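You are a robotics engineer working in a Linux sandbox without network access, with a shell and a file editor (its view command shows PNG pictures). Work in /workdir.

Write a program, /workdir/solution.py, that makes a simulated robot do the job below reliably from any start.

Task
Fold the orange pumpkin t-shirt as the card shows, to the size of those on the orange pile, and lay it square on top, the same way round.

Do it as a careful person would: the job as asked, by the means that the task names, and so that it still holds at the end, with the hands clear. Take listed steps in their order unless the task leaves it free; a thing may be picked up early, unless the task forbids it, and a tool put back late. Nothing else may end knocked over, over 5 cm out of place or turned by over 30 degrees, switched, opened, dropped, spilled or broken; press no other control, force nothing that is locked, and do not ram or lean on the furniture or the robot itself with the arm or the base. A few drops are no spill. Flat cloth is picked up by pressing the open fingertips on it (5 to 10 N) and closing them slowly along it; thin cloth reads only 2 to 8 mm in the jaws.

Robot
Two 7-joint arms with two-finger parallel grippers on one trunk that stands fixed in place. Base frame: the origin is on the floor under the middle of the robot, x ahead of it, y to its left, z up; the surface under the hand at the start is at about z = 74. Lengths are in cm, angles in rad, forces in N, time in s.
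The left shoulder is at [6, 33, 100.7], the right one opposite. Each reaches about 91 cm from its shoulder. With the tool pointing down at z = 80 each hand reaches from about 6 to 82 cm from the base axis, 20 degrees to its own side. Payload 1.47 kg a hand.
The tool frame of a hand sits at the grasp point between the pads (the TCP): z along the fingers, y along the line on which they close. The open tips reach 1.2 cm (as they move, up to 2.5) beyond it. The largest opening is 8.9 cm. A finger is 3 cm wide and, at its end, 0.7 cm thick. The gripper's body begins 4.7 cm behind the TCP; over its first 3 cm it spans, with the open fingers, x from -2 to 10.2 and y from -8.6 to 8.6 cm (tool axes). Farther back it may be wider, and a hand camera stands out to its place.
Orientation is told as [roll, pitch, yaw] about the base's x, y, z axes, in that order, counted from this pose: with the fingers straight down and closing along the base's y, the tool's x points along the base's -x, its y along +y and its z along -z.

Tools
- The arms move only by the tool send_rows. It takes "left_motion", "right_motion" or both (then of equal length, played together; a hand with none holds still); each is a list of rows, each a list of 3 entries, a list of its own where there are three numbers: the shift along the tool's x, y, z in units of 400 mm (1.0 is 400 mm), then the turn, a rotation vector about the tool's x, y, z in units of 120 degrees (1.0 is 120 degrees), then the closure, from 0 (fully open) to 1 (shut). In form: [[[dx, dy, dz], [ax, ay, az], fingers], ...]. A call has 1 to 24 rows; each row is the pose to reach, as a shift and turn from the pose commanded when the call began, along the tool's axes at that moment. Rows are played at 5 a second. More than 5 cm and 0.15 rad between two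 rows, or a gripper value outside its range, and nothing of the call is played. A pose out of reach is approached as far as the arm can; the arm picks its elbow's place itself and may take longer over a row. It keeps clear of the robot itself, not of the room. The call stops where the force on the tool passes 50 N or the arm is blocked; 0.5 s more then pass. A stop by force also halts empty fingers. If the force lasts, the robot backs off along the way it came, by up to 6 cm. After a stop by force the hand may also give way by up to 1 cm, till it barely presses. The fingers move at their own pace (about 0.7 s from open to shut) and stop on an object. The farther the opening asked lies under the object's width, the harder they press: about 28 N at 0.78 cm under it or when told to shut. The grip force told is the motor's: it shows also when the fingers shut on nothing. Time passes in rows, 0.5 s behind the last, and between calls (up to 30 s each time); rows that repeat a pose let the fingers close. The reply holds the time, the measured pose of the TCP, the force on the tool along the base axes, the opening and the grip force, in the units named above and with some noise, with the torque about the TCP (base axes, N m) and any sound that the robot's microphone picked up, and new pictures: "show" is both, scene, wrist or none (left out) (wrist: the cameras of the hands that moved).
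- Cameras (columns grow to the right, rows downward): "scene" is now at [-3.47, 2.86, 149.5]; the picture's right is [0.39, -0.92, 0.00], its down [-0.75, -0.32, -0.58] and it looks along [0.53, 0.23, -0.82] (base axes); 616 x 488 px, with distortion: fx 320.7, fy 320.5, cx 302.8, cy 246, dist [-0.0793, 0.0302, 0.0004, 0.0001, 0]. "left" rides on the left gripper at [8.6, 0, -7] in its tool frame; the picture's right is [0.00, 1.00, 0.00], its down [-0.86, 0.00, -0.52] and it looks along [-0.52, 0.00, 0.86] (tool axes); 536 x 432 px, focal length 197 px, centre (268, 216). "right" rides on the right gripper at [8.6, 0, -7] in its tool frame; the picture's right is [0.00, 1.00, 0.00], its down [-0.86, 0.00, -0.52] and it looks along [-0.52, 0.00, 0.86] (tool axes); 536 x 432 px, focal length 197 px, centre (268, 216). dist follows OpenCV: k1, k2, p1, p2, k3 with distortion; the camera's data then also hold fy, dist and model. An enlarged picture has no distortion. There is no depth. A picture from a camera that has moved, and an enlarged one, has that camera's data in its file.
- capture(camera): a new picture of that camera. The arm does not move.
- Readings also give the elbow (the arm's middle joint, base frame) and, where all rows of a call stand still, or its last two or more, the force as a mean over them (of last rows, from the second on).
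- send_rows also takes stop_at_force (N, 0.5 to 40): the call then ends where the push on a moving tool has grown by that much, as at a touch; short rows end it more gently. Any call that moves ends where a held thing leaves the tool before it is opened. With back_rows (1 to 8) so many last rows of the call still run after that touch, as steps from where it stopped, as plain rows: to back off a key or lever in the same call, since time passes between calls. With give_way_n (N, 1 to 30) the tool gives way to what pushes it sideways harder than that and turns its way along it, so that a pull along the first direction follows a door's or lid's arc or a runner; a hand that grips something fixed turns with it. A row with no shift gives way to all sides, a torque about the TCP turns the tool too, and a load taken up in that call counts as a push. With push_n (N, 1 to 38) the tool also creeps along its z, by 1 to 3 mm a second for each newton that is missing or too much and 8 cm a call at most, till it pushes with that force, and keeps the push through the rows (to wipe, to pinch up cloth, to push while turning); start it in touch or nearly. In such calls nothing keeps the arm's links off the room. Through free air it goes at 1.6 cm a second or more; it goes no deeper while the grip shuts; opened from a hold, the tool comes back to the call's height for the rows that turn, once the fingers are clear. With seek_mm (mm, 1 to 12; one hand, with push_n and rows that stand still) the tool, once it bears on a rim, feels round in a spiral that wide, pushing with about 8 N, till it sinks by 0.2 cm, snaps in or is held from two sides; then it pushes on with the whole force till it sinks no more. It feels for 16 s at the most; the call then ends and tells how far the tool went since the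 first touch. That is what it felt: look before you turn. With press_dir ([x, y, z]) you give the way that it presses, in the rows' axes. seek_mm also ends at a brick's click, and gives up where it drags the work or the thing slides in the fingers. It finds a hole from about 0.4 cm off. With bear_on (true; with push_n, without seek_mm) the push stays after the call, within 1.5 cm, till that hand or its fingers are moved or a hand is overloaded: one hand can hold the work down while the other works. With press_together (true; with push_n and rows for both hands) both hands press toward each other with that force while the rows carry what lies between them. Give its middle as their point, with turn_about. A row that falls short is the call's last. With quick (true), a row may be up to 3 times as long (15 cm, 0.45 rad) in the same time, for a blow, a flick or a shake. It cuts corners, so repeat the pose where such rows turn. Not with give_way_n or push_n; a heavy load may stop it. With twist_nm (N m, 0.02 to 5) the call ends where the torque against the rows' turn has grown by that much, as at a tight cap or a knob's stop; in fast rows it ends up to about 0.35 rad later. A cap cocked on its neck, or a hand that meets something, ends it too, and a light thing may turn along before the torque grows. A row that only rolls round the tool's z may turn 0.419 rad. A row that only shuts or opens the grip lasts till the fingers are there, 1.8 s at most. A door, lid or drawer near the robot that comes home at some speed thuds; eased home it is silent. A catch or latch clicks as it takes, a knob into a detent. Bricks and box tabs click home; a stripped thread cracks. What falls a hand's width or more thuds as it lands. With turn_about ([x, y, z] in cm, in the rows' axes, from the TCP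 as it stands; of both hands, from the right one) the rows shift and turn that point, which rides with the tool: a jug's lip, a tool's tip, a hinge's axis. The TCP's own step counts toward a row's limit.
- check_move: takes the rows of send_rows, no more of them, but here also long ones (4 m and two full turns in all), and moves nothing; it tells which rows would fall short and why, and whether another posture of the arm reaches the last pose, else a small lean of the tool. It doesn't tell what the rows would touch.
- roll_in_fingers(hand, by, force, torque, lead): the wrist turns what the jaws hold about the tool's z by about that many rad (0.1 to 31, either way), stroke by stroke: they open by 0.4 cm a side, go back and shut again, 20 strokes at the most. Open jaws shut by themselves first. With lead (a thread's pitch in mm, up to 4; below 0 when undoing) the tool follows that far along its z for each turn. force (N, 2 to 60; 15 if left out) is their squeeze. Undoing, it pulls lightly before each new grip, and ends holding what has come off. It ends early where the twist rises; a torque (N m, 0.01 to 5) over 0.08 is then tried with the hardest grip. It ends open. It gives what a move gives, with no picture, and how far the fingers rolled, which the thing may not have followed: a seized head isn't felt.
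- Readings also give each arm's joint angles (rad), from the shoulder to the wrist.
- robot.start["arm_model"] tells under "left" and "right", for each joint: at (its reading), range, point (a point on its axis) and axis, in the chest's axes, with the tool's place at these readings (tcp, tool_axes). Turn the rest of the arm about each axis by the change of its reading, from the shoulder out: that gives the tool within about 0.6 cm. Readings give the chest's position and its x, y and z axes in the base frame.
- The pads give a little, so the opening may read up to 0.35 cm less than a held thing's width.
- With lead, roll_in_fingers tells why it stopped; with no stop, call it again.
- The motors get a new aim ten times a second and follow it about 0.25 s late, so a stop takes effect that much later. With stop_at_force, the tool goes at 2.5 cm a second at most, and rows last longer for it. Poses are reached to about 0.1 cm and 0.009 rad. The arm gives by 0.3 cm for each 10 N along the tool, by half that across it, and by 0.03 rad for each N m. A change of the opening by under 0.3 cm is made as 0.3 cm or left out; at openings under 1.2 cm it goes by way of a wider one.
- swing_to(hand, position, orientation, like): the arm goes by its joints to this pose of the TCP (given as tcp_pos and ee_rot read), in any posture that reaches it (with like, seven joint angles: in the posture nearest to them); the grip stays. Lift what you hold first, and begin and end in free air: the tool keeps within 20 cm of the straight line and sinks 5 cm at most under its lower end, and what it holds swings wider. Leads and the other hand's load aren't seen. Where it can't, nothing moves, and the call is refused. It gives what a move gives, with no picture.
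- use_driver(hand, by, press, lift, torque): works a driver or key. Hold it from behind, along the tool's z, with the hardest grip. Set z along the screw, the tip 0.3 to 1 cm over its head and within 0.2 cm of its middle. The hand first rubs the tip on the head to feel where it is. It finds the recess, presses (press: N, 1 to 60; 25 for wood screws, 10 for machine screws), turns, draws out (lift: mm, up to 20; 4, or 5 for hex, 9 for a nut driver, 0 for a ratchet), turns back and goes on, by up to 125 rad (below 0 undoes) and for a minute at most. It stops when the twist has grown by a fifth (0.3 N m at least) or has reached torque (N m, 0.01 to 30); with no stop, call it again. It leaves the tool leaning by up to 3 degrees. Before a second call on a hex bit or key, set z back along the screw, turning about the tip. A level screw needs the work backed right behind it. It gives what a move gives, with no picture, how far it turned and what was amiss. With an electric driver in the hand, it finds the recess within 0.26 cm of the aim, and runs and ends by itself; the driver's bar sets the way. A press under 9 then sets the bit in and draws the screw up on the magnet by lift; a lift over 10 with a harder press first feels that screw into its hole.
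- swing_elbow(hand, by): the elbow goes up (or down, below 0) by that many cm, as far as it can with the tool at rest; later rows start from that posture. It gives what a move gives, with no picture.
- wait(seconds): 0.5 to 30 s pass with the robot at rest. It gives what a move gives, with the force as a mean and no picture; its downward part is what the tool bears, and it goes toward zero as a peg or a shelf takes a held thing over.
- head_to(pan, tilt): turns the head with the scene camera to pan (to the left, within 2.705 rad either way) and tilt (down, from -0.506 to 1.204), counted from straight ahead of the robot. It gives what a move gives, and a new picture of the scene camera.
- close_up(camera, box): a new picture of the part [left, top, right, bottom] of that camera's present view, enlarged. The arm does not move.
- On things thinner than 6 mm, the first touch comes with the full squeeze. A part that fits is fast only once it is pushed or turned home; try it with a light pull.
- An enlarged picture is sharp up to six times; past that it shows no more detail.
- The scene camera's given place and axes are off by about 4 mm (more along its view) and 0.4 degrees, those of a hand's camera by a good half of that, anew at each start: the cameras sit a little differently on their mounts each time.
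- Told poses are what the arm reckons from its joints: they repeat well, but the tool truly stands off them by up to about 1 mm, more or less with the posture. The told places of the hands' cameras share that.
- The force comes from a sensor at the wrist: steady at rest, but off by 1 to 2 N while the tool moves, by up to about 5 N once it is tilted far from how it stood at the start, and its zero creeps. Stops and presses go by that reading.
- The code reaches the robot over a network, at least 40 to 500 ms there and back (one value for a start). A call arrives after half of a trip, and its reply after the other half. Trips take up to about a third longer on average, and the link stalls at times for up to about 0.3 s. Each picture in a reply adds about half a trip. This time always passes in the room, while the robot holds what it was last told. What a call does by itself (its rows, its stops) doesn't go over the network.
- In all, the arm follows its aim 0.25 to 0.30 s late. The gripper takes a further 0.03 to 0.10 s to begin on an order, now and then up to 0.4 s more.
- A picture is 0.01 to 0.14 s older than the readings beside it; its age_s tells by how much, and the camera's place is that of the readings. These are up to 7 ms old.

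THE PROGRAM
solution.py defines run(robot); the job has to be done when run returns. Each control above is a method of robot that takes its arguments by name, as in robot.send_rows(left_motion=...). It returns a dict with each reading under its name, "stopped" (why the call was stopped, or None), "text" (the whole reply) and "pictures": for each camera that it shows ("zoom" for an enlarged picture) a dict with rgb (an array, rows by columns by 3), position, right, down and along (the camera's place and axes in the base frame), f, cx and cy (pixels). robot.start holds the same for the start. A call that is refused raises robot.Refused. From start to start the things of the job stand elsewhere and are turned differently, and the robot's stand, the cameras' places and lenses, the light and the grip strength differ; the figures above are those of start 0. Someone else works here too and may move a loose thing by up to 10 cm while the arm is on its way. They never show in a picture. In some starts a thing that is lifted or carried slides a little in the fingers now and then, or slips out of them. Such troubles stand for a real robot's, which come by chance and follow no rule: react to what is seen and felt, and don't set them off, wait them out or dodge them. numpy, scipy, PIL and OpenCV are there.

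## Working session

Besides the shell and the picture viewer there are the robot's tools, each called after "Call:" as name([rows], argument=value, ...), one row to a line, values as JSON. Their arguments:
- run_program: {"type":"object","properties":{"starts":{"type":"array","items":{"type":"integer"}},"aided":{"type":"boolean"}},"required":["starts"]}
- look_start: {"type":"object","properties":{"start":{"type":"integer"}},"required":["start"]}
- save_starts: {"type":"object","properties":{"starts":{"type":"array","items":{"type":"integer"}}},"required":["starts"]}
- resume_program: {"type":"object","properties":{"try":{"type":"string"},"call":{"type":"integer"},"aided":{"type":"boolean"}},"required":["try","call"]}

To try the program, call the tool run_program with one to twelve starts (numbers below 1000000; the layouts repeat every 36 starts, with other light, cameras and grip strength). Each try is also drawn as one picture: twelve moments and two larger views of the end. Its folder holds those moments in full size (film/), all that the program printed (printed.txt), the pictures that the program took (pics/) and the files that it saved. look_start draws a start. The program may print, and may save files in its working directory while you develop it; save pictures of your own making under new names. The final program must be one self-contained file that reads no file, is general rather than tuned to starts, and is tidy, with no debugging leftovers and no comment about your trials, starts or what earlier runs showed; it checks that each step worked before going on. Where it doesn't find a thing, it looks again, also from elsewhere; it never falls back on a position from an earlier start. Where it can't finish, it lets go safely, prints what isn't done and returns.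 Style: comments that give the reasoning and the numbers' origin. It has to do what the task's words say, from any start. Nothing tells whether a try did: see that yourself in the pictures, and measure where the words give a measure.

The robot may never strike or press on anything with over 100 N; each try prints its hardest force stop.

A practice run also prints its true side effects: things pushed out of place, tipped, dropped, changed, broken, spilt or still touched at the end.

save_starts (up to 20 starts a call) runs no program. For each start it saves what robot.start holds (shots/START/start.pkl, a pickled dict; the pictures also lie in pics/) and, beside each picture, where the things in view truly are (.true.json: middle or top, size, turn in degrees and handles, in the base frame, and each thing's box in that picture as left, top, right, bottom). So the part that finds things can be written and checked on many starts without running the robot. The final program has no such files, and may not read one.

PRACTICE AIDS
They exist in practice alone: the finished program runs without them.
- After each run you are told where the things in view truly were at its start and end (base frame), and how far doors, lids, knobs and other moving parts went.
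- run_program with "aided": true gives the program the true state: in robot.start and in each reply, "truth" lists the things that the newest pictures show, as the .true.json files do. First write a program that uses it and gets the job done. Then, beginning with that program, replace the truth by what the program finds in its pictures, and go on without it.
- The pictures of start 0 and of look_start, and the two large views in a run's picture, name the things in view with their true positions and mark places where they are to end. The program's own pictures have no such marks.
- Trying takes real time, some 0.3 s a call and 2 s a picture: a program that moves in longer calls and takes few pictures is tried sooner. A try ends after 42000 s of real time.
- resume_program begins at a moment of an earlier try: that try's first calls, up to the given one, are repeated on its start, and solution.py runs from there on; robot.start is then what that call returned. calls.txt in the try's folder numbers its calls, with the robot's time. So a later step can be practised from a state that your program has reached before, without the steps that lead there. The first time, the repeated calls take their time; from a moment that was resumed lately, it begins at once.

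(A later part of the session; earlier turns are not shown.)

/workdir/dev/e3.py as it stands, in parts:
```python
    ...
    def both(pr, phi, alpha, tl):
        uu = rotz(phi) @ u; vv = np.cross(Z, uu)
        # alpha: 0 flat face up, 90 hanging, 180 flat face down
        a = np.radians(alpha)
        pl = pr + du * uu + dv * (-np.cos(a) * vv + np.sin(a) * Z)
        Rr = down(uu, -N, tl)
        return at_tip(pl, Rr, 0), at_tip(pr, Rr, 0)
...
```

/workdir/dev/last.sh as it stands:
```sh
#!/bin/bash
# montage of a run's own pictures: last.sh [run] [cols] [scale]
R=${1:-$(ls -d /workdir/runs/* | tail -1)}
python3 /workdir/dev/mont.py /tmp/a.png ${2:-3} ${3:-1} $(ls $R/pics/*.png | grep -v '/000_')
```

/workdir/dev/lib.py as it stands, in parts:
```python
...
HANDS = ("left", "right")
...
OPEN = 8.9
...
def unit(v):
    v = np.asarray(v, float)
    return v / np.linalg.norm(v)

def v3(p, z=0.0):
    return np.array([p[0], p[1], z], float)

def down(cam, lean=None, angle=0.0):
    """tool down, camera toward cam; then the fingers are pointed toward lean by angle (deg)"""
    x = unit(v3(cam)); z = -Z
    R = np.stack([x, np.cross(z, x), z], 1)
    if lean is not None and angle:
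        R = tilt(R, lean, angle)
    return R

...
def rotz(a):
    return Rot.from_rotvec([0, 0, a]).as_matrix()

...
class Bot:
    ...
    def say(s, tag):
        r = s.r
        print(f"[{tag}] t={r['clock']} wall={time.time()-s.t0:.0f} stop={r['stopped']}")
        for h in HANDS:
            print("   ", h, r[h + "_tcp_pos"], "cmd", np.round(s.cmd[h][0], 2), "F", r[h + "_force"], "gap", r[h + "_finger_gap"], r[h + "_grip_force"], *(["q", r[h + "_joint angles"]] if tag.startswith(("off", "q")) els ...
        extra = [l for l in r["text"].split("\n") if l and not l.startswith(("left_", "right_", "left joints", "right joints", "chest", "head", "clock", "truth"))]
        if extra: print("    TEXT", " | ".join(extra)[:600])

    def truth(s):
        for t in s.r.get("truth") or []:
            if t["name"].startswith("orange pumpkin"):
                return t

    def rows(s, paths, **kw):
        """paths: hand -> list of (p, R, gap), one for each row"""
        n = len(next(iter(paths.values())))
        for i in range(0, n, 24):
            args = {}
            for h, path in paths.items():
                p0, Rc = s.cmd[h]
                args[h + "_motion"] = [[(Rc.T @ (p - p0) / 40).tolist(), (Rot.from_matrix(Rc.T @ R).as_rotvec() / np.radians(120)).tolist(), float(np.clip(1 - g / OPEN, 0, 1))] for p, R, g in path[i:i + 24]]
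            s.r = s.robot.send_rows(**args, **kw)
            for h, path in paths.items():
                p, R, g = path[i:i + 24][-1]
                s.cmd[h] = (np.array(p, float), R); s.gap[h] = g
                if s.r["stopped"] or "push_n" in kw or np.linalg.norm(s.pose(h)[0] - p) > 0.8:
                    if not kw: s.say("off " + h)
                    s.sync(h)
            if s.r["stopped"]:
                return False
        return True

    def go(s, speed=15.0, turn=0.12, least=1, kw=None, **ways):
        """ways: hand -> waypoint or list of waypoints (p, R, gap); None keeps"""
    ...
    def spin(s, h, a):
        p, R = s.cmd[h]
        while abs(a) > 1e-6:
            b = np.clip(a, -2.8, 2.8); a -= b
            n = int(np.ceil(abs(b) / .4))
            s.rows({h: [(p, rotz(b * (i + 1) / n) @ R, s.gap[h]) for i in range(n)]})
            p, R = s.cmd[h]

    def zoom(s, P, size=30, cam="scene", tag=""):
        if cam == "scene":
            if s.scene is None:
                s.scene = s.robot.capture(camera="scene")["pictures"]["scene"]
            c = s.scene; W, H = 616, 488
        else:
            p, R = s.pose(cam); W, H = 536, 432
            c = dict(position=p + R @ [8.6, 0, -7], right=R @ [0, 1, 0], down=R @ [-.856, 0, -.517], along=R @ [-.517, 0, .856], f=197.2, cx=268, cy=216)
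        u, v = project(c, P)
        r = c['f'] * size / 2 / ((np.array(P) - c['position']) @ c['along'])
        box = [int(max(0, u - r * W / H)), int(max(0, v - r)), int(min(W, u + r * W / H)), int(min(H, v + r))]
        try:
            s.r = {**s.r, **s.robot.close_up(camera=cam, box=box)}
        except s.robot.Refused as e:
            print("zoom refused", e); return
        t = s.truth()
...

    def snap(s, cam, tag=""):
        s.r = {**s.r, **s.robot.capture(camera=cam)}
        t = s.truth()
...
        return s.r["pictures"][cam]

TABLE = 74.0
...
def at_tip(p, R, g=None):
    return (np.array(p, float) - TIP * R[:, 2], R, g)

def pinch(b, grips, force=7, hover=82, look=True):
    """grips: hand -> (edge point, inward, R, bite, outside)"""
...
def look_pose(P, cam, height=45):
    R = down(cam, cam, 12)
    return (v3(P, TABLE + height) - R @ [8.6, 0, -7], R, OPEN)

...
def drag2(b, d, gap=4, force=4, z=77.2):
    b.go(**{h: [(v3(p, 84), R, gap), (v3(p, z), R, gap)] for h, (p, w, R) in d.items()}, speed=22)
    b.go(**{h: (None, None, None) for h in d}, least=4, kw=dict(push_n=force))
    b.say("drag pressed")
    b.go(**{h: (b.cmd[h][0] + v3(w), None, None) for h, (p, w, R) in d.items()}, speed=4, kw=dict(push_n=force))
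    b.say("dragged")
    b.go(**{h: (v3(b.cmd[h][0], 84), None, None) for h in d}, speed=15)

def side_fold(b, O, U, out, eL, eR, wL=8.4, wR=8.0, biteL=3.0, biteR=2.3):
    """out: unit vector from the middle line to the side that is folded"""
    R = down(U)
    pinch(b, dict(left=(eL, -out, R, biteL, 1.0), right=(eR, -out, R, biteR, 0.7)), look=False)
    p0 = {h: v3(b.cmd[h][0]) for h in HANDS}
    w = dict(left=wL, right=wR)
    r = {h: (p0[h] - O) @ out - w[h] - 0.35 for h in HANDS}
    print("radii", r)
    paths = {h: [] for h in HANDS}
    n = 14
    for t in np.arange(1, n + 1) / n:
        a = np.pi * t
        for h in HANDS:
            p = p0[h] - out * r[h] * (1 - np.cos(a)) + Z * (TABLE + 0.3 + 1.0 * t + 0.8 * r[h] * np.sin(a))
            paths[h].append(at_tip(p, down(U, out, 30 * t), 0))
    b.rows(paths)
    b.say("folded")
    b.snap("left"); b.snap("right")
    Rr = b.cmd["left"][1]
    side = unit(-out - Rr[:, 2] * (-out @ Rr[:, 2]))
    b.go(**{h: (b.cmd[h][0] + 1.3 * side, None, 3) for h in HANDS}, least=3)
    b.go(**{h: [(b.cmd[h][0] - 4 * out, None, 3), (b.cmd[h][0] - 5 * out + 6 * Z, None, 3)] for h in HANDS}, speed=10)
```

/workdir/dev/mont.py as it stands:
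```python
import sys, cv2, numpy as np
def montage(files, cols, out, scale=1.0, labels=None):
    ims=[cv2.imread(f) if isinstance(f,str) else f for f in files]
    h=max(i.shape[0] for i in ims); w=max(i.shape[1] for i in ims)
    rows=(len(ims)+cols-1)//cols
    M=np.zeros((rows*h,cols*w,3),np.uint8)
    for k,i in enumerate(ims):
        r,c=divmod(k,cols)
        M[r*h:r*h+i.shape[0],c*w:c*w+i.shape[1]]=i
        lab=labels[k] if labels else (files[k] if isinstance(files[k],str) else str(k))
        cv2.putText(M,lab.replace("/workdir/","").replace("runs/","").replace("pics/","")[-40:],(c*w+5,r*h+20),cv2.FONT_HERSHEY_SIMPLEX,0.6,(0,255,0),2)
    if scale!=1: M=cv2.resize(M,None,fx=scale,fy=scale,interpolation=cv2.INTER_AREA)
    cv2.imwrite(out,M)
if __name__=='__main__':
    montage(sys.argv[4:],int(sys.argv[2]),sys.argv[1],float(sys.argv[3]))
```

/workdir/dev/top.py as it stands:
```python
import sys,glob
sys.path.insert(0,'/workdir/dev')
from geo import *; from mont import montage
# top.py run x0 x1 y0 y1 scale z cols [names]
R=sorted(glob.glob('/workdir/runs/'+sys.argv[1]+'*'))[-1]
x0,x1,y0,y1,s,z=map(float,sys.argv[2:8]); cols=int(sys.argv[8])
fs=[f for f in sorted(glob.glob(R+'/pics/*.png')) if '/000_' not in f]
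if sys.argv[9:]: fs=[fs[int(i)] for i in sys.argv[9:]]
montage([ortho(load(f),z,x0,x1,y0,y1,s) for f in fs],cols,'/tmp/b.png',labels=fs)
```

Call:
resume_program(try="008_start0", call=35, aided=true)

```text
start 0: the program ran to its end; ended at 78 s after 10 calls; force stops 0; side effects: none; picture: runs/009_start0/film.png
truly, at the start (base frame, cm): orange pumpkin t-shirt middle [53.3, 29.8, 74.2], its own corners (two of the hem, then the upper outer ends) [[32.2, 44.1, 74.2], [33.4, 14.0, 74.2], [64.2, 7.2, 74.3], [62.5, 53.2, 74.3]], the middle of its top edge [71.3, 30.5, 74.2], 100% lying open; fudge bar middle [44.5, -12.5, 75.1], turned -4.0 degrees; folded pumpkin t-shirt middle [45.6, 66.3, 77.0], turned -87.0 degrees; folded pumpkin t-shirt middle [45.2, 65.6, 75.0], turned -90.0 degrees; orange treat box left inner wall middle [45.0, -24.2, 74.1], turned to 0.0 degrees (shut 90.0, open 0.0)
truly, at the end (base frame, cm): orange pumpkin t-shirt middle [40.6, 19.8, 74.2], its own corners (two of the hem, then the upper outer ends) [[39.7, -1.4, 75.1], [28.1, 6.3, 67.6], [28.4, 36.3, 70.6], [42.8, 28.3, 75.8]], the middle of its top edge [49.4, 35.1, 74.2], 71% lying open; orange treat box left front ear middle [37.4, -30.2, 74.1], turned to -0.0 degrees (shut 90.0, open 0.0); orange treat box left inner wall middle [45.0, -24.2, 74.1], turned to 0.0 degrees (shut 90.0, open 0.0); orange treat box left wall top middle [45.0, -26.9, 74.1], turned to 0.0 degrees (shut 90.0, open 0.0); fudge bar middle [44.5, -12.5, 75.1], turned -4.0 degrees; orange treat box left outer wall middle [45.0, -29.7, 74.1], turned to -0.0 degrees (shut 90.0, open 0.0); orange treat box front wall middle [37.3, -41.0, 74.1], turned to 0.0 degrees (shut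 90.0, open 0.0); orange treat box left back ear middle [52.6, -30.2, 74.1], turned to 0.0 degrees (shut 90.0, open 0.0); orange treat box middle [45.0, -41.0, 74.1], turned -90.0 degrees; orange treat box back wall middle [52.7, -41.0, 74.1], turned to -0.0 degrees (shut 90.0, open 0.0); orange treat box left lid wing middle [60.4, -31.5, 74.1], turned to 0.0 degrees (shut 90.0, open 0.0); orange treat box right front ear middle [37.4, -51.8, 74.1], turned to -0.0 degrees (shut 90.0, open 0.0); orange treat box lid middle [60.2, -41.0, 74.1], turned to -0.0 degrees (shut 90.0, open 0.0); orange treat box right outer wall middle [45.0, -52.3, 74.1], turned to -0.0 degrees (shut 90.0, open 0.0); orange treat box right wall top middle [45.0, -55.1, 74.1], turned to 0.0 degrees (shut 90.0, open 0.0); orange treat box right back ear middle [52.6, -51.8, 74.1], turned to 0.0 degrees (shut 90.0, open 0.0)
truly, parts that move: orange treat box left inner wall turns from 90 (shut) to 0 (open) degrees: 0 at the start, 0 to 0 on the way, 0 at the end; orange treat box left front ear turns from 90 (shut) to 0 (open) degrees: -0 at the start, -0 to -0 on the way, -0 at the end; orange treat box left wall top turns from 90 (shut) to 0 (open) degrees: 0 at the start, 0 to 0 on the way, 0 at the end; orange treat box left outer wall turns from 90 (shut) to 0 (open) degrees: -0 at the start, -0 to -0 on the way, -0 at the end; orange treat box left back ear turns from 90 (shut) to 0 (open) degrees: 0 at the start, 0 to 0 on the way, 0 at the end; orange treat box back wall turns from 90 (shut) to 0 (open) degrees: -0 at the start, -0 to -0 on the way, -0 at the end; orange treat box front wall turns from 90 (shut) to 0 (open) degrees: 0 at the start, 0 to 0 on the way, 0 at the end;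 orange treat box right front ear turns from 90 (shut) to 0 (open) degrees: -0 at the start, -0 to -0 on the way, -0 at the end
[pressed] t=64.5 wall=13 stop=None
    left [69.7, 16.11, 76.65] cmd [69.7  16.11 76.65] F [-0.9, 0.6, 6.4] gap 4.0 1.1
    right [53.65, -4.65, 76.71] cmd [53.65 -4.65 76.71] F [-1.0, -0.9, 7.6] gap 3.04 0.6
[closed] t=66.7 wall=34 stop=None
    left [68.14, 16.72, 76.73] cmd [68.14 16.72 76.73] F [1.0, -0.6, 5.6] gap 0.4 4.3
    right [52.58, -4.25, 76.71] cmd [52.58 -4.25 76.71] F [1.5, -0.5, 7.2] gap 0.24 28.1
radii {'left': np.float64(10.596372537576343), 'right': np.float64(3.984837003244832)}
[folded] t=70.2 wall=65 stop=None
    left [46.95, 24.81, 77.15] cmd [47.18 24.77 77.48] F [0.1, 0.0, 0.4] gap 0.4 4.7
    right [43.78, -0.97, 77.05] cmd [43.96 -0.94 77.48] F [0.4, -0.6, 0.0] gap 0.24 28.2
    truth  [45.3, 18.0, 74.5] 76.5 [[45.1, -3.5, 75.0], [27.7, 4.0, 73.8], [30.5, 34.5, 74.5], [49.0, 26.7, 75.8]] [54.2, 33.4, 74.2] 0.76
    truth  [45.3, 18.0, 74.5] 76.5 [[45.1, -3.5, 75.0], [27.7, 4.0, 73.8], [30.5, 34.5, 74.5], [49.0, 26.7, 75.8]] [54.2, 33.4, 74.2] 0.76
    truth  [40.6, 19.8, 74.2] 76.1 [[39.7, -1.4, 75.1], [28.1, 6.3, 67.6], [28.4, 36.3, 70.6], [42.8, 28.3, 75.8]] [49.4, 35.1, 74.2] 0.71
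```

```bash
cd /workdir; python3 dev/top.py "" 22 80 -14 46 11 74.3 1 -1; R=$(ls -d runs/* | tail -1); python3 dev/mont.py /tmp/a.png 3 1 $(ls $R/pics/*.png | head -2) /tmp/b.png
```

```text
(no output)
```

View /tmp/a.png

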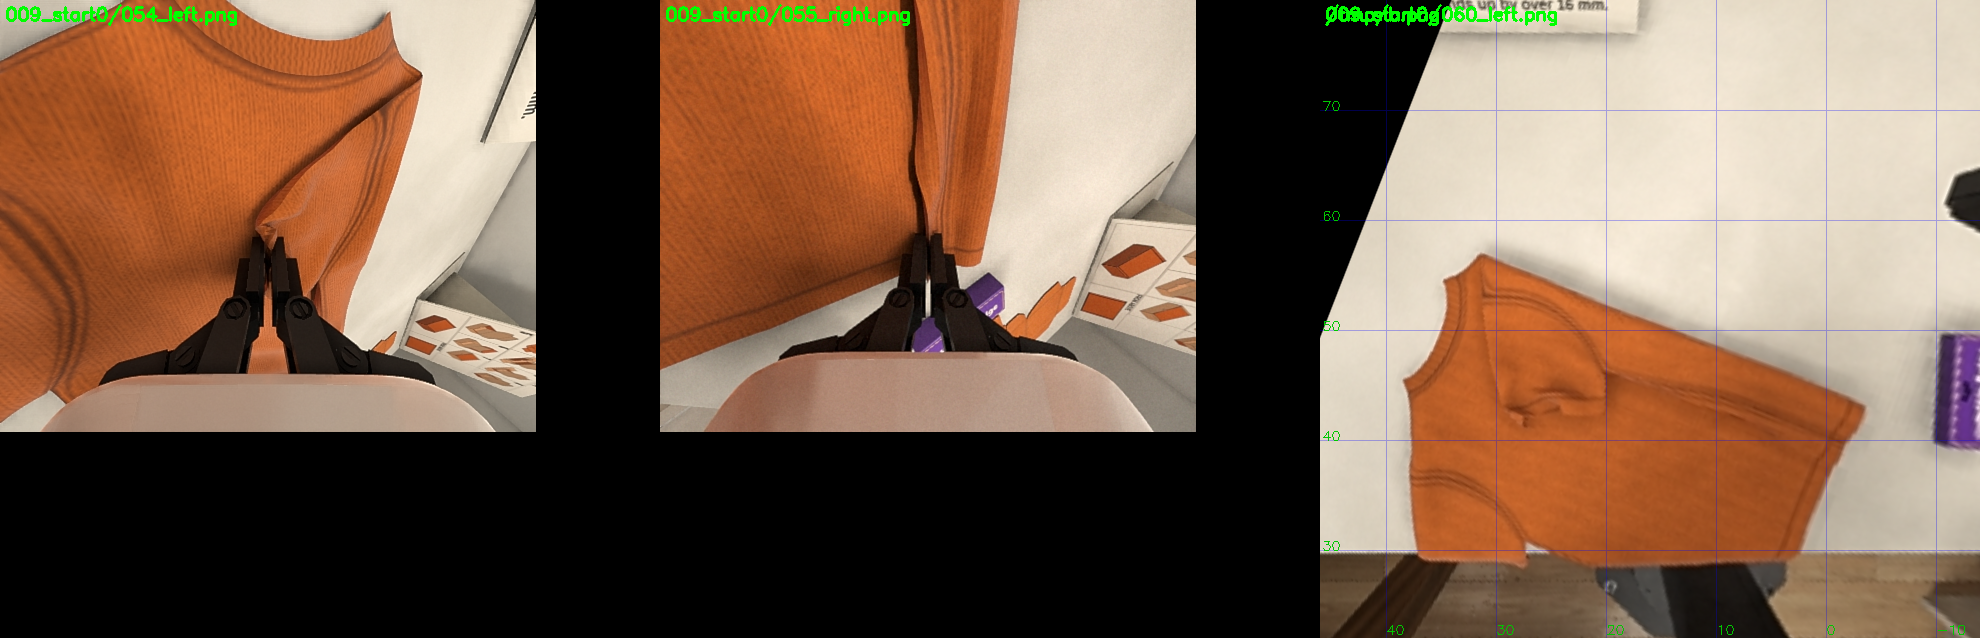

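```bash
cd /workdir && python3 - <<'E'
s=open('dev/lib.py').read()
a=s.index('    b.snap("left"); b.snap("right")\n    Rr')
s=s[:a]+'''    def both():
        for h in HANDS: b.zoom(b.cmd[h][0] + 2 * b.cmd[h][1][:, 2], 11, h)
    both()
    Rr = b.cmd["left"][1]
    side = unit(-out - Rr[:, 2] * (-out @ Rr[:, 2]))
    b.go(**{h: (b.cmd[h][0] + 1.3 * side + 1.2 * Z, None, 3) for h in HANDS}, least=3)
    both()
    b.go(**{h: [(b.cmd[h][0] - 2 * out + 3 * Z, None, 5)] for h in HANDS}, speed=10)
    both()
'''
s=s.replace("TABLE + 0.3 + 1.0 * t","TABLE + 0.3 + 1.3 * t")
s=s.replace('''        t = s.truth()
        if t: print("    truth", tag, *[t.get(k) for k in ("centre", "top_z", "own_corners", "neck", "lies_open")])''','''        s.tell(tag)''')
s=s.replace('''    def rows(s''','''    def tell(s, tag):
        t = s.truth()
        if t:
            t = [t.get(k) for k in ("centre", "top_z", "own_corners", "neck", "lies_open")]
            if t != getattr(s, "told", None): print("    truth", tag, *t)
            s.told = t

    def rows(s''')
open('dev/lib.py','w').write(s)
E
cat > dev/e4.py <<'E'

def run(robot):
    b = Bot(robot)
    th = np.radians(69); U = np.array([np.cos(th), np.sin(th), 0]); N = np.cross(Z, U)
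    O = v3([40.5, -1.3])
    R = down(U)
    def look():
        b.go(left=look_pose([50, 20], U), right=([35, -22, 95], down(U), None), speed=24)
        b.snap("left")
    drag2(b, dict(left=(O + 12 * U + 10.5 * N, 2 * N, R), right=(O + 9 * U - 10.5 * N, -3 * N, R)), gap=3, force=6)
    look()
    c = np.array(b.truth()["own_corners"])
    O = v3(c[0] + c[1]) / 2; U = unit(v3(b.truth()["neck"]) - O); N = np.cross(Z, U)
    side_fold(b, O, U, -N, v3(c[3]) - 3.2 * U + .5 * N, v3(c[0]) + 2 * U - .5 * N, biteL=2.3)
    look()
E
cat dev/lib.py dev/e4.py > solution.py
```

```text
(no output)
```

Call:
resume_program(try="008_start0", call=35, aided=true)

```text
start 0: the program ran to its end; ended at 90 s after 20 calls; force stops 0; side effects: none; picture: runs/010_start0/film.png
truly, at the start (base frame, cm): orange pumpkin t-shirt middle [53.3, 29.8, 74.2], its own corners (two of the hem, then the upper outer ends) [[32.2, 44.1, 74.2], [33.4, 14.0, 74.2], [64.2, 7.2, 74.3], [62.5, 53.2, 74.3]], the middle of its top edge [71.3, 30.5, 74.2], 100% lying open; fudge bar middle [44.5, -12.5, 75.1], turned -4.0 degrees; folded pumpkin t-shirt middle [45.6, 66.3, 77.0], turned -87.0 degrees; folded pumpkin t-shirt middle [45.2, 65.6, 75.0], turned -90.0 degrees; orange treat box left inner wall middle [45.0, -24.2, 74.1], turned to 0.0 degrees (shut 90.0, open 0.0)
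truly, at the end (base frame, cm): orange pumpkin t-shirt middle [45.9, 17.1, 74.5], its own corners (two of the hem, then the upper outer ends) [[46.1, -4.2, 75.2], [30.2, 3.3, 75.0], [30.4, 32.8, 74.6], [49.2, 23.9, 76.8]], the middle of its top edge [54.1, 32.6, 74.2], 73% lying open; orange treat box left front ear middle [37.4, -30.2, 74.1], turned to -0.0 degrees (shut 90.0, open 0.0); orange treat box left inner wall middle [45.0, -24.2, 74.1], turned to 0.0 degrees (shut 90.0, open 0.0); orange treat box left wall top middle [45.0, -26.9, 74.1], turned to 0.0 degrees (shut 90.0, open 0.0); fudge bar middle [44.5, -12.5, 75.1], turned -4.0 degrees; orange treat box left outer wall middle [45.0, -29.7, 74.1], turned to -0.0 degrees (shut 90.0, open 0.0); orange treat box front wall middle [37.3, -41.0, 74.1], turned to 0.0 degrees (shut 90.0, open 0.0); orange treat box left back ear middle [52.6, -30.2, 74.1], turned to 0.0 degrees (shut 90.0, open 0.0); orange treat box middle [45.0, -41.0, 74.1], turned -90.0 degrees; orange treat box back wall middle [52.7, -41.0, 74.1], turned to -0.0 degrees (shut 90.0, open 0.0); orange treat box left lid wing middle [60.4, -31.5, 74.1], turned to 0.0 degrees (shut 90.0, open 0.0); orange treat box right front ear middle [37.4, -51.8, 74.1], turned to -0.0 degrees (shut 90.0, open 0.0); orange treat box lid middle [60.2, -41.0, 74.1], turned to -0.0 degrees (shut 90.0, open 0.0); orange treat box right outer wall middle [45.0, -52.3, 74.1], turned to -0.0 degrees (shut 90.0, open 0.0); orange treat box right wall top middle [45.0, -55.1, 74.1], turned to 0.0 degrees (shut 90.0, open 0.0); orange treat box right back ear middle [52.6, -51.8, 74.1], turned to 0.0 degrees (shut 90.0, open 0.0)
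truly, parts that move: orange treat box left inner wall turns from 90 (shut) to 0 (open) degrees: 0 at the start, 0 to 0 on the way, 0 at the end; orange treat box left front ear turns from 90 (shut) to 0 (open) degrees: -0 at the start, -0 to -0 on the way, -0 at the end; orange treat box left wall top turns from 90 (shut) to 0 (open) degrees: 0 at the start, 0 to 0 on the way, 0 at the end; orange treat box left outer wall turns from 90 (shut) to 0 (open) degrees: -0 at the start, -0 to -0 on the way, -0 at the end; orange treat box front wall turns from 90 (shut) to 0 (open) degrees: 0 at the start, 0 to 0 on the way, 0 at the end; orange treat box left back ear turns from 90 (shut) to 0 (open) degrees: 0 at the start, 0 to 0 on the way, 0 at the end; orange treat box back wall turns from 90 (shut) to 0 (open) degrees: -0 at the start, -0 to -0 on the way, -0 at the end; orange treat box left lid wing turns from 90 (shut) to 0 (open) degrees: 0 at the start, 0 to 0 on the way, 0 at the end
[drag pressed] t=63.4 wall=16 stop=None
    left [35.09, 13.74, 76.75] cmd [35.09 13.74 76.75] F [-0.9, 1.4, 7.1] gap 2.99 0.4
    right [53.7, 3.34, 76.73] cmd [53.7   3.34 76.73] F [-0.9, -0.3, 5.8] gap 3.04 0.5
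[dragged] t=65.4 wall=34 stop=None
    left [33.51, 14.35, 76.71] cmd [33.51 14.35 76.71] F [3.5, -1.6, 4.9] gap 3.08 1.3
    right [56.22, 2.52, 76.75] cmd [56.22  2.52 76.75] F [-3.2, 1.8, 6.0] gap 3.08 1.2
    truth  [48.5, 16.4, 74.3] 75.5 [[54.9, -6.9, 74.2], [30.2, 3.3, 75.0], [30.2, 32.8, 74.6], [71.8, 18.0, 74.3]] [53.8, 32.9, 74.2] 0.97
[pressed] t=76.0 wall=60 stop=None
    left [69.3, 15.18, 76.66] cmd [69.3  15.18 76.66] F [-1.7, 0.3, 8.0] gap 3.28 0.7
    right [55.56, -5.2, 76.76] cmd [55.56 -5.2  76.76] F [-0.4, -0.5, 6.8] gap 3.04 0.2
[closed] t=78.3 wall=84 stop=None
    left [68.01, 15.6, 76.71] cmd [68.01 15.6  76.71] F [1.2, -0.5, 6.1] gap 0.35 9.8
    right [54.5, -4.79, 76.75] cmd [54.5  -4.79 76.75] F [1.3, -0.5, 6.5] gap 0.29 12.0
radii {'left': np.float64(10.102731196056403), 'right': np.float64(3.939630727717524)}
[folded] t=82.8 wall=129 stop=None
    left [47.42, 22.3, 77.51] cmd [47.59 22.22 77.78] F [-0.2, 0.2, 0.5] gap 0.33 8.6
    right [45.44, -2.13, 77.26] cmd [45.81 -1.97 77.78] F [0.3, -0.2, 0.2] gap 0.24 11.9
    truth  [46.0, 17.1, 74.5] 77.2 [[46.1, -4.1, 75.1], [30.2, 3.3, 75.0], [30.4, 32.8, 74.6], [50.9, 24.0, 76.4]] [54.1, 32.6, 74.2] 0.72
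    truth  [46.0, 17.1, 74.5] 77.2 [[46.1, -4.2, 75.2], [30.2, 3.3, 75.0], [30.4, 32.8, 74.6], [50.0, 24.3, 76.8]] [54.1, 32.6, 74.2] 0.73
    truth  [45.9, 17.1, 74.5] 77.0 [[46.1, -4.2, 75.2], [30.2, 3.3, 75.0], [30.4, 32.8, 74.6], [49.2, 23.9, 76.8]] [54.1, 32.6, 74.2] 0.73
```

```bash
cd /workdir; python3 dev/top.py "" 22 80 -14 46 11 74.3 2 0 -1; R=$(ls -d runs/* | tail -1); python3 dev/mont.py /tmp/a.png 2 1 $(ls $R/pics/*zoom.png)
```

```text
(no output)
```

View /tmp/a.png

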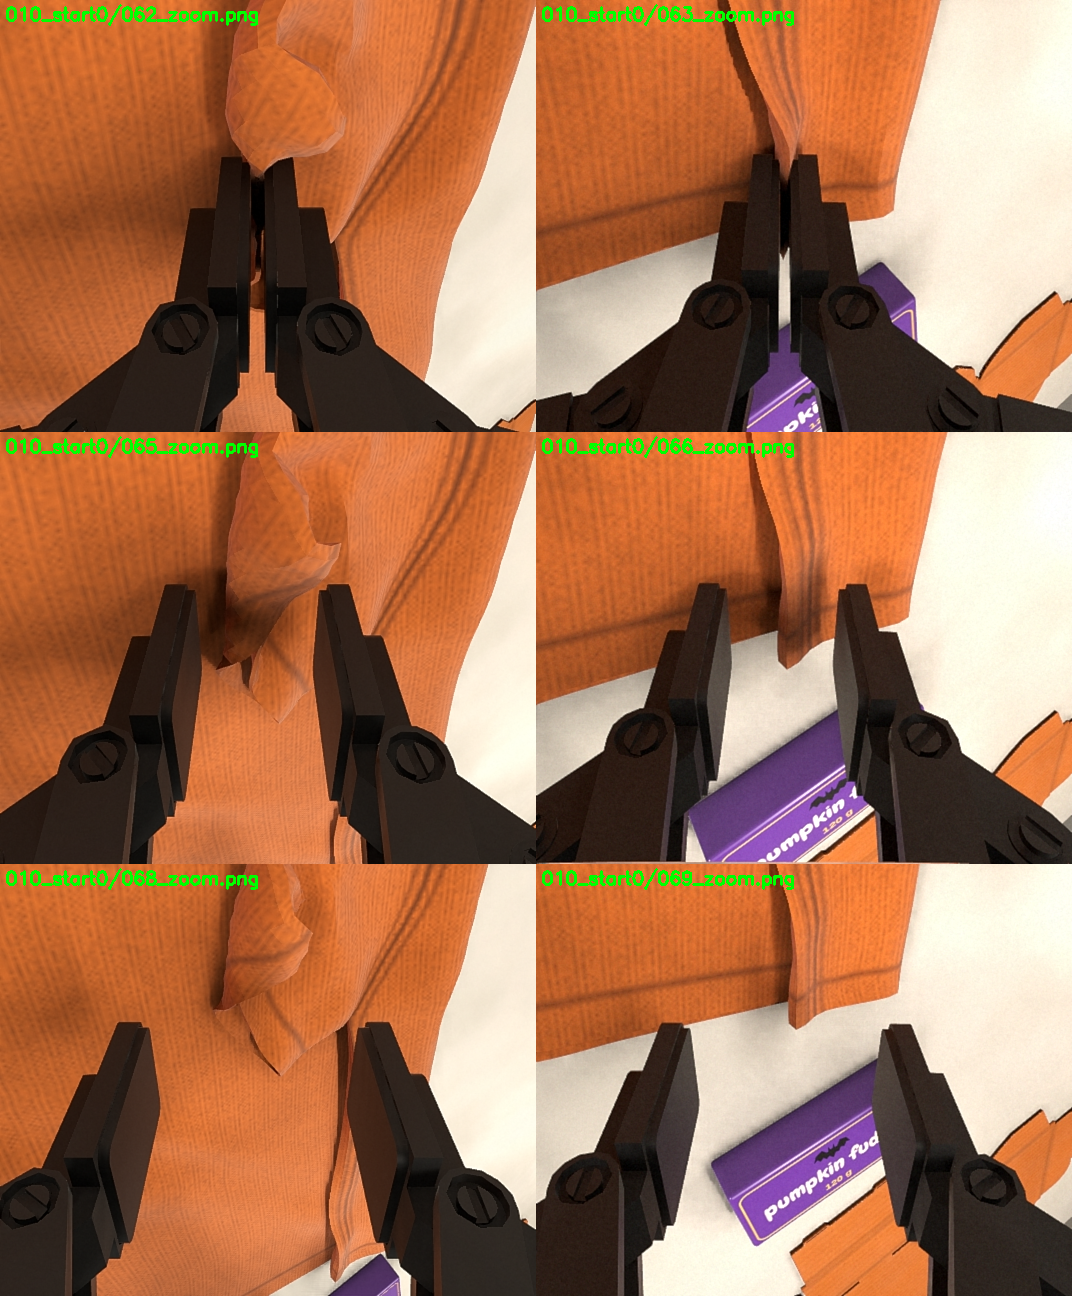

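View /tmp/b.png

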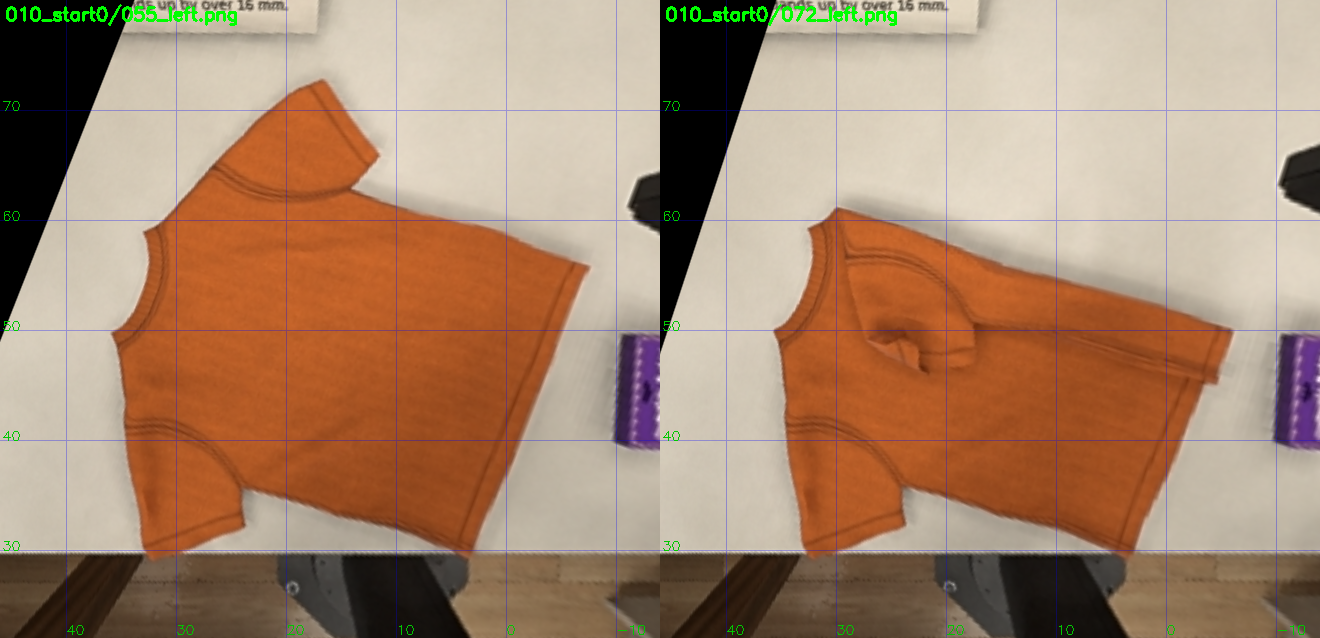

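```bash
cd /workdir && tail -2 runs/010_start0/calls.txt && cat >> dev/lib.py <<'E'

def side_look(b, h, P, d, dist=15, size=9, cz=81, ang=38):
    d = unit(v3(d))
    R = down(-d, d, ang)
    p = v3(P, cz) - dist * d - R @ [8.6, 0, -7]
    b.go(**{h: [(v3(p, max(p[2], b.cmd[h][0][2])), R, OPEN), (p, R, OPEN)]}, speed=22)
    b.zoom(np.array(P, float), size, h)
E
cat > dev/e4.py <<'E'

def run(robot):
    b = Bot(robot)
    th = np.radians(72); U = np.array([np.cos(th), np.sin(th), 0]); N = np.cross(Z, U)
    b.go(left=([45, 40, 100], None, None), speed=22)
    b.spin("right", -2.9)
    side_look(b, "right", [47, -4.5, 74.7], U, size=7)
    side_look(b, "right", [32, 2.5, 74.7], U, size=7)
    b.go(right=([35, -22, 95], None, None), speed=22)
    side_look(b, "left", [57, 29, 74.7], -U, size=9)
    side_look(b, "left", [49, 25, 75], -U, size=8)
    side_look(b, "left", [33, 32, 74.7], -U, size=8)
    side_look(b, "left", [31, 28, 74.7], [.5, -.8], size=8, dist=17)
E
cat dev/lib.py dev/e4.py > solution.py
```

```text
54 89.4 s send_rows
55 89.6 s capture
```

Call:
resume_program(try="010_start0", call=54)

```text
start 0: the program ran to its end; ended at 115 s after 16 calls; force stops 0; side effects: none; picture: runs/011_start0/film.png
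truly, at the start (base frame, cm): orange pumpkin t-shirt middle [53.3, 29.8, 74.2], its own corners (two of the hem, then the upper outer ends) [[32.2, 44.1, 74.2], [33.4, 14.0, 74.2], [64.2, 7.2, 74.3], [62.5, 53.2, 74.3]], the middle of its top edge [71.3, 30.5, 74.2], 100% lying open; fudge bar middle [44.5, -12.5, 75.1], turned -4.0 degrees; folded pumpkin t-shirt middle [45.6, 66.3, 77.0], turned -87.0 degrees; folded pumpkin t-shirt middle [45.2, 65.6, 75.0], turned -90.0 degrees; orange treat box left inner wall middle [45.0, -24.2, 74.1], turned to 0.0 degrees (shut 90.0, open 0.0)
truly, at the end (base frame, cm): orange pumpkin t-shirt middle [45.9, 17.1, 74.5], its own corners (two of the hem, then the upper outer ends) [[46.1, -4.2, 75.2], [30.2, 3.3, 75.0], [30.4, 32.8, 74.6], [49.2, 23.9, 76.8]], the middle of its top edge [54.1, 32.6, 74.2], 73% lying open; orange treat box left front ear middle [37.4, -30.2, 74.1], turned to -0.0 degrees (shut 90.0, open 0.0); orange treat box left inner wall middle [45.0, -24.2, 74.1], turned to 0.0 degrees (shut 90.0, open 0.0); orange treat box left wall top middle [45.0, -26.9, 74.1], turned to 0.0 degrees (shut 90.0, open 0.0); fudge bar middle [44.5, -12.5, 75.1], turned -4.0 degrees; orange treat box left outer wall middle [45.0, -29.7, 74.1], turned to -0.0 degrees (shut 90.0, open 0.0); orange treat box front wall middle [37.3, -41.0, 74.1], turned to 0.0 degrees (shut 90.0, open 0.0); orange treat box left back ear middle [52.6, -30.2, 74.1], turned to 0.0 degrees (shut 90.0, open 0.0); orange treat box middle [45.0, -41.0, 74.1], turned -90.0 degrees; orange treat box back wall middle [52.7, -41.0, 74.1], turned to -0.0 degrees (shut 90.0, open 0.0); orange treat box left lid wing middle [60.4, -31.5, 74.1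], turned to 0.0 degrees (shut 90.0, open 0.0); orange treat box right front ear middle [37.4, -51.8, 74.1], turned to -0.0 degrees (shut 90.0, open 0.0); folded pumpkin t-shirt middle [45.2, 65.6, 75.0], turned -90.0 degrees; folded pumpkin t-shirt middle [45.6, 66.3, 77.0], turned -87.0 degrees; orange treat box lid middle [60.2, -41.0, 74.1], turned to -0.0 degrees (shut 90.0, open 0.0); orange treat box right outer wall middle [45.0, -52.3, 74.1], turned to -0.0 degrees (shut 90.0, open 0.0)
truly, parts that move: orange treat box left inner wall turns from 90 (shut) to 0 (open) degrees: 0 at the start, 0 to 0 on the way, 0 at the end; orange treat box left front ear turns from 90 (shut) to 0 (open) degrees: -0 at the start, -0 to -0 on the way, -0 at the end; orange treat box left wall top turns from 90 (shut) to 0 (open) degrees: 0 at the start, 0 to 0 on the way, 0 at the end; orange treat box left outer wall turns from 90 (shut) to 0 (open) degrees: -0 at the start, -0 to -0 on the way, -0 at the end; orange treat box front wall turns from 90 (shut) to 0 (open) degrees: 0 at the start, 0 to 0 on the way, 0 at the end; orange treat box left back ear turns from 90 (shut) to 0 (open) degrees: 0 at the start, 0 to 0 on the way, 0 at the end; orange treat box back wall turns from 90 (shut) to 0 (open) degrees: -0 at the start, -0 to -0 on the way, -0 at the end; orange treat box left lid wing turns from 90 (shut) to 0 (open) degrees: 0 at the start, 0 to 0 on the way, 0 at the end
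[off left] t=114.5 wall=17 stop=None
    left [28.58, 33.37, 80.84] cmd [27.87 33.01 80.78] F [-0.1, 0.3, 0.3] gap 8.89 0.1 q [-0.967, -0.522, 0.473, 3.06, 1.114, 1.044, 0.628]
    right [35.08, -21.93, 95.01] cmd [ 35. -22.  95.] F [-0.3, -0.2, -0.1] gap 8.89 0.1 q [0.168, -0.761, -0.166, 2.864, 0.667, 0.897, 1.529]
    TEXT left hand out of reach, approached as far as the arm can: row 8 (row 8: the arm would meet the robot's body; short by 0.8 cm and 0.105 rad)
```

```bash
cd /workdir; dev/last.sh "" 3 1.2
```

```text
(no output)
```

View /tmp/a.png

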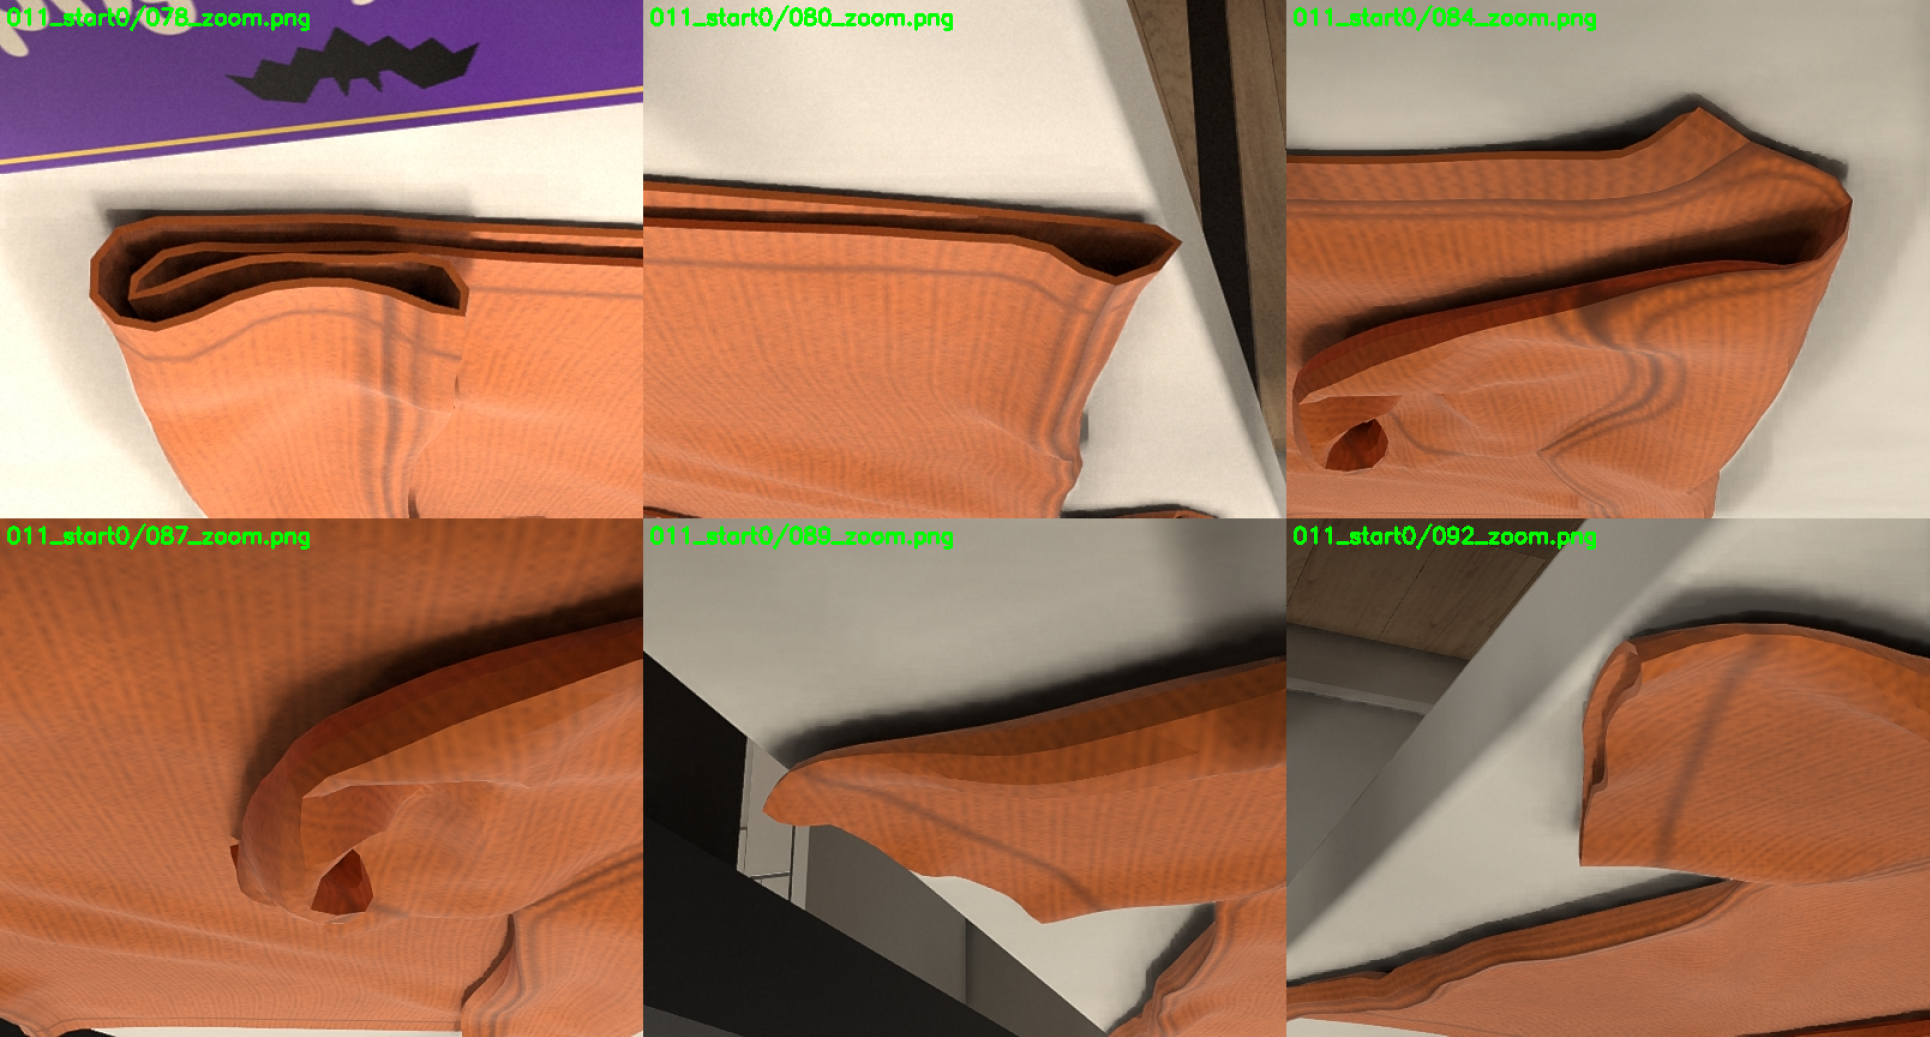

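```bash
cd /workdir && python3 - <<'E'
s=open('dev/lib.py').read()
a=s.index('def side_fold'); c=s.index('def side_look')
s=s[:a]+'''def ease(n):
    t = np.arange(1, n + 1) / n
    return t * t * (3 - 2 * t)

def perp(d, like):
    c = np.cross(Z, v3(d))
    return c if c @ v3(like) > 0 else -c

def fold(b, line, out, grips, cam, n=16, tl=50, endh=1.6, arc=0.8, show=True):
    """line: hand -> point on the fold line; grips: hand -> (edge, inward, bite, outside)"""
    pinch(b, {h: (e, d, down(perp(d, cam)), bite, o) for h, (e, d, bite, o) in grips.items()}, look=show)
    paths = {h: [] for h in grips}
    away = {}
    for h, (e, d, bite, o) in grips.items():
        p0 = v3(b.cmd[h][0]); d = v3(d)
        r = (p0 - line[h]) @ out - 0.35
        turn = 2 * np.arctan2(np.cross(d, -out)[2], d @ -out)
        for t in ease(n):
            a = np.pi * t
            dd = rotz(turn * t) @ d
            p = p0 - out * r * (1 - np.cos(a)) + Z * (TABLE + 0.3 + (endh - .3) * t + arc * r * np.sin(a))
            paths[h].append(at_tip(p, down(rotz(turn * t) @ perp(d, cam), -dd, tl * t), 0))
        away[h] = dd
    b.rows(paths)
    b.say("folded")
    def both():
        if show:
            for h in grips: b.zoom(b.cmd[h][0] + 2 * b.cmd[h][1][:, 2], 13, h)
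    both()
    up = {h: unit(Z - b.cmd[h][1][:, 2] * b.cmd[h][1][2, 2]) for h in grips}
    b.go(**{h: (b.cmd[h][0] + 0.8 * up[h], None, 2) for h in grips}, least=2)
    b.go(**{h: [(b.cmd[h][0] + 3.5 * away[h] + 0.5 * Z, None, 2), (b.cmd[h][0] + 5 * away[h] + 5 * Z, None, 2)] for h in grips}, speed=8)
    both()

'''+s[c:]
open('dev/lib.py','w').write(s)
E
cat > dev/e4.py <<'E'

def run(robot):
    b = Bot(robot)
    O = v3([42.5, -2]); U = unit(v3([54.1, 32.6]) - O); N = np.cross(Z, U)
    def look():
        b.go(left=look_pose([50, 20], U), right=([35, -22, 95], down(U), None), speed=24)
        b.snap("left")
    fold(b, dict(left=O + 8.6 * N, right=O + 8 * N), N, dict(left=(v3([30.7, 28.2]), unit([.947, .32, 0]), 2.0, .7), right=(v3([29.5, 3.2]) + 2 * U, -N, 2.0, .7)), U)
    look()
E
cat dev/lib.py dev/e4.py > solution.py
```

```text
(no output)
```

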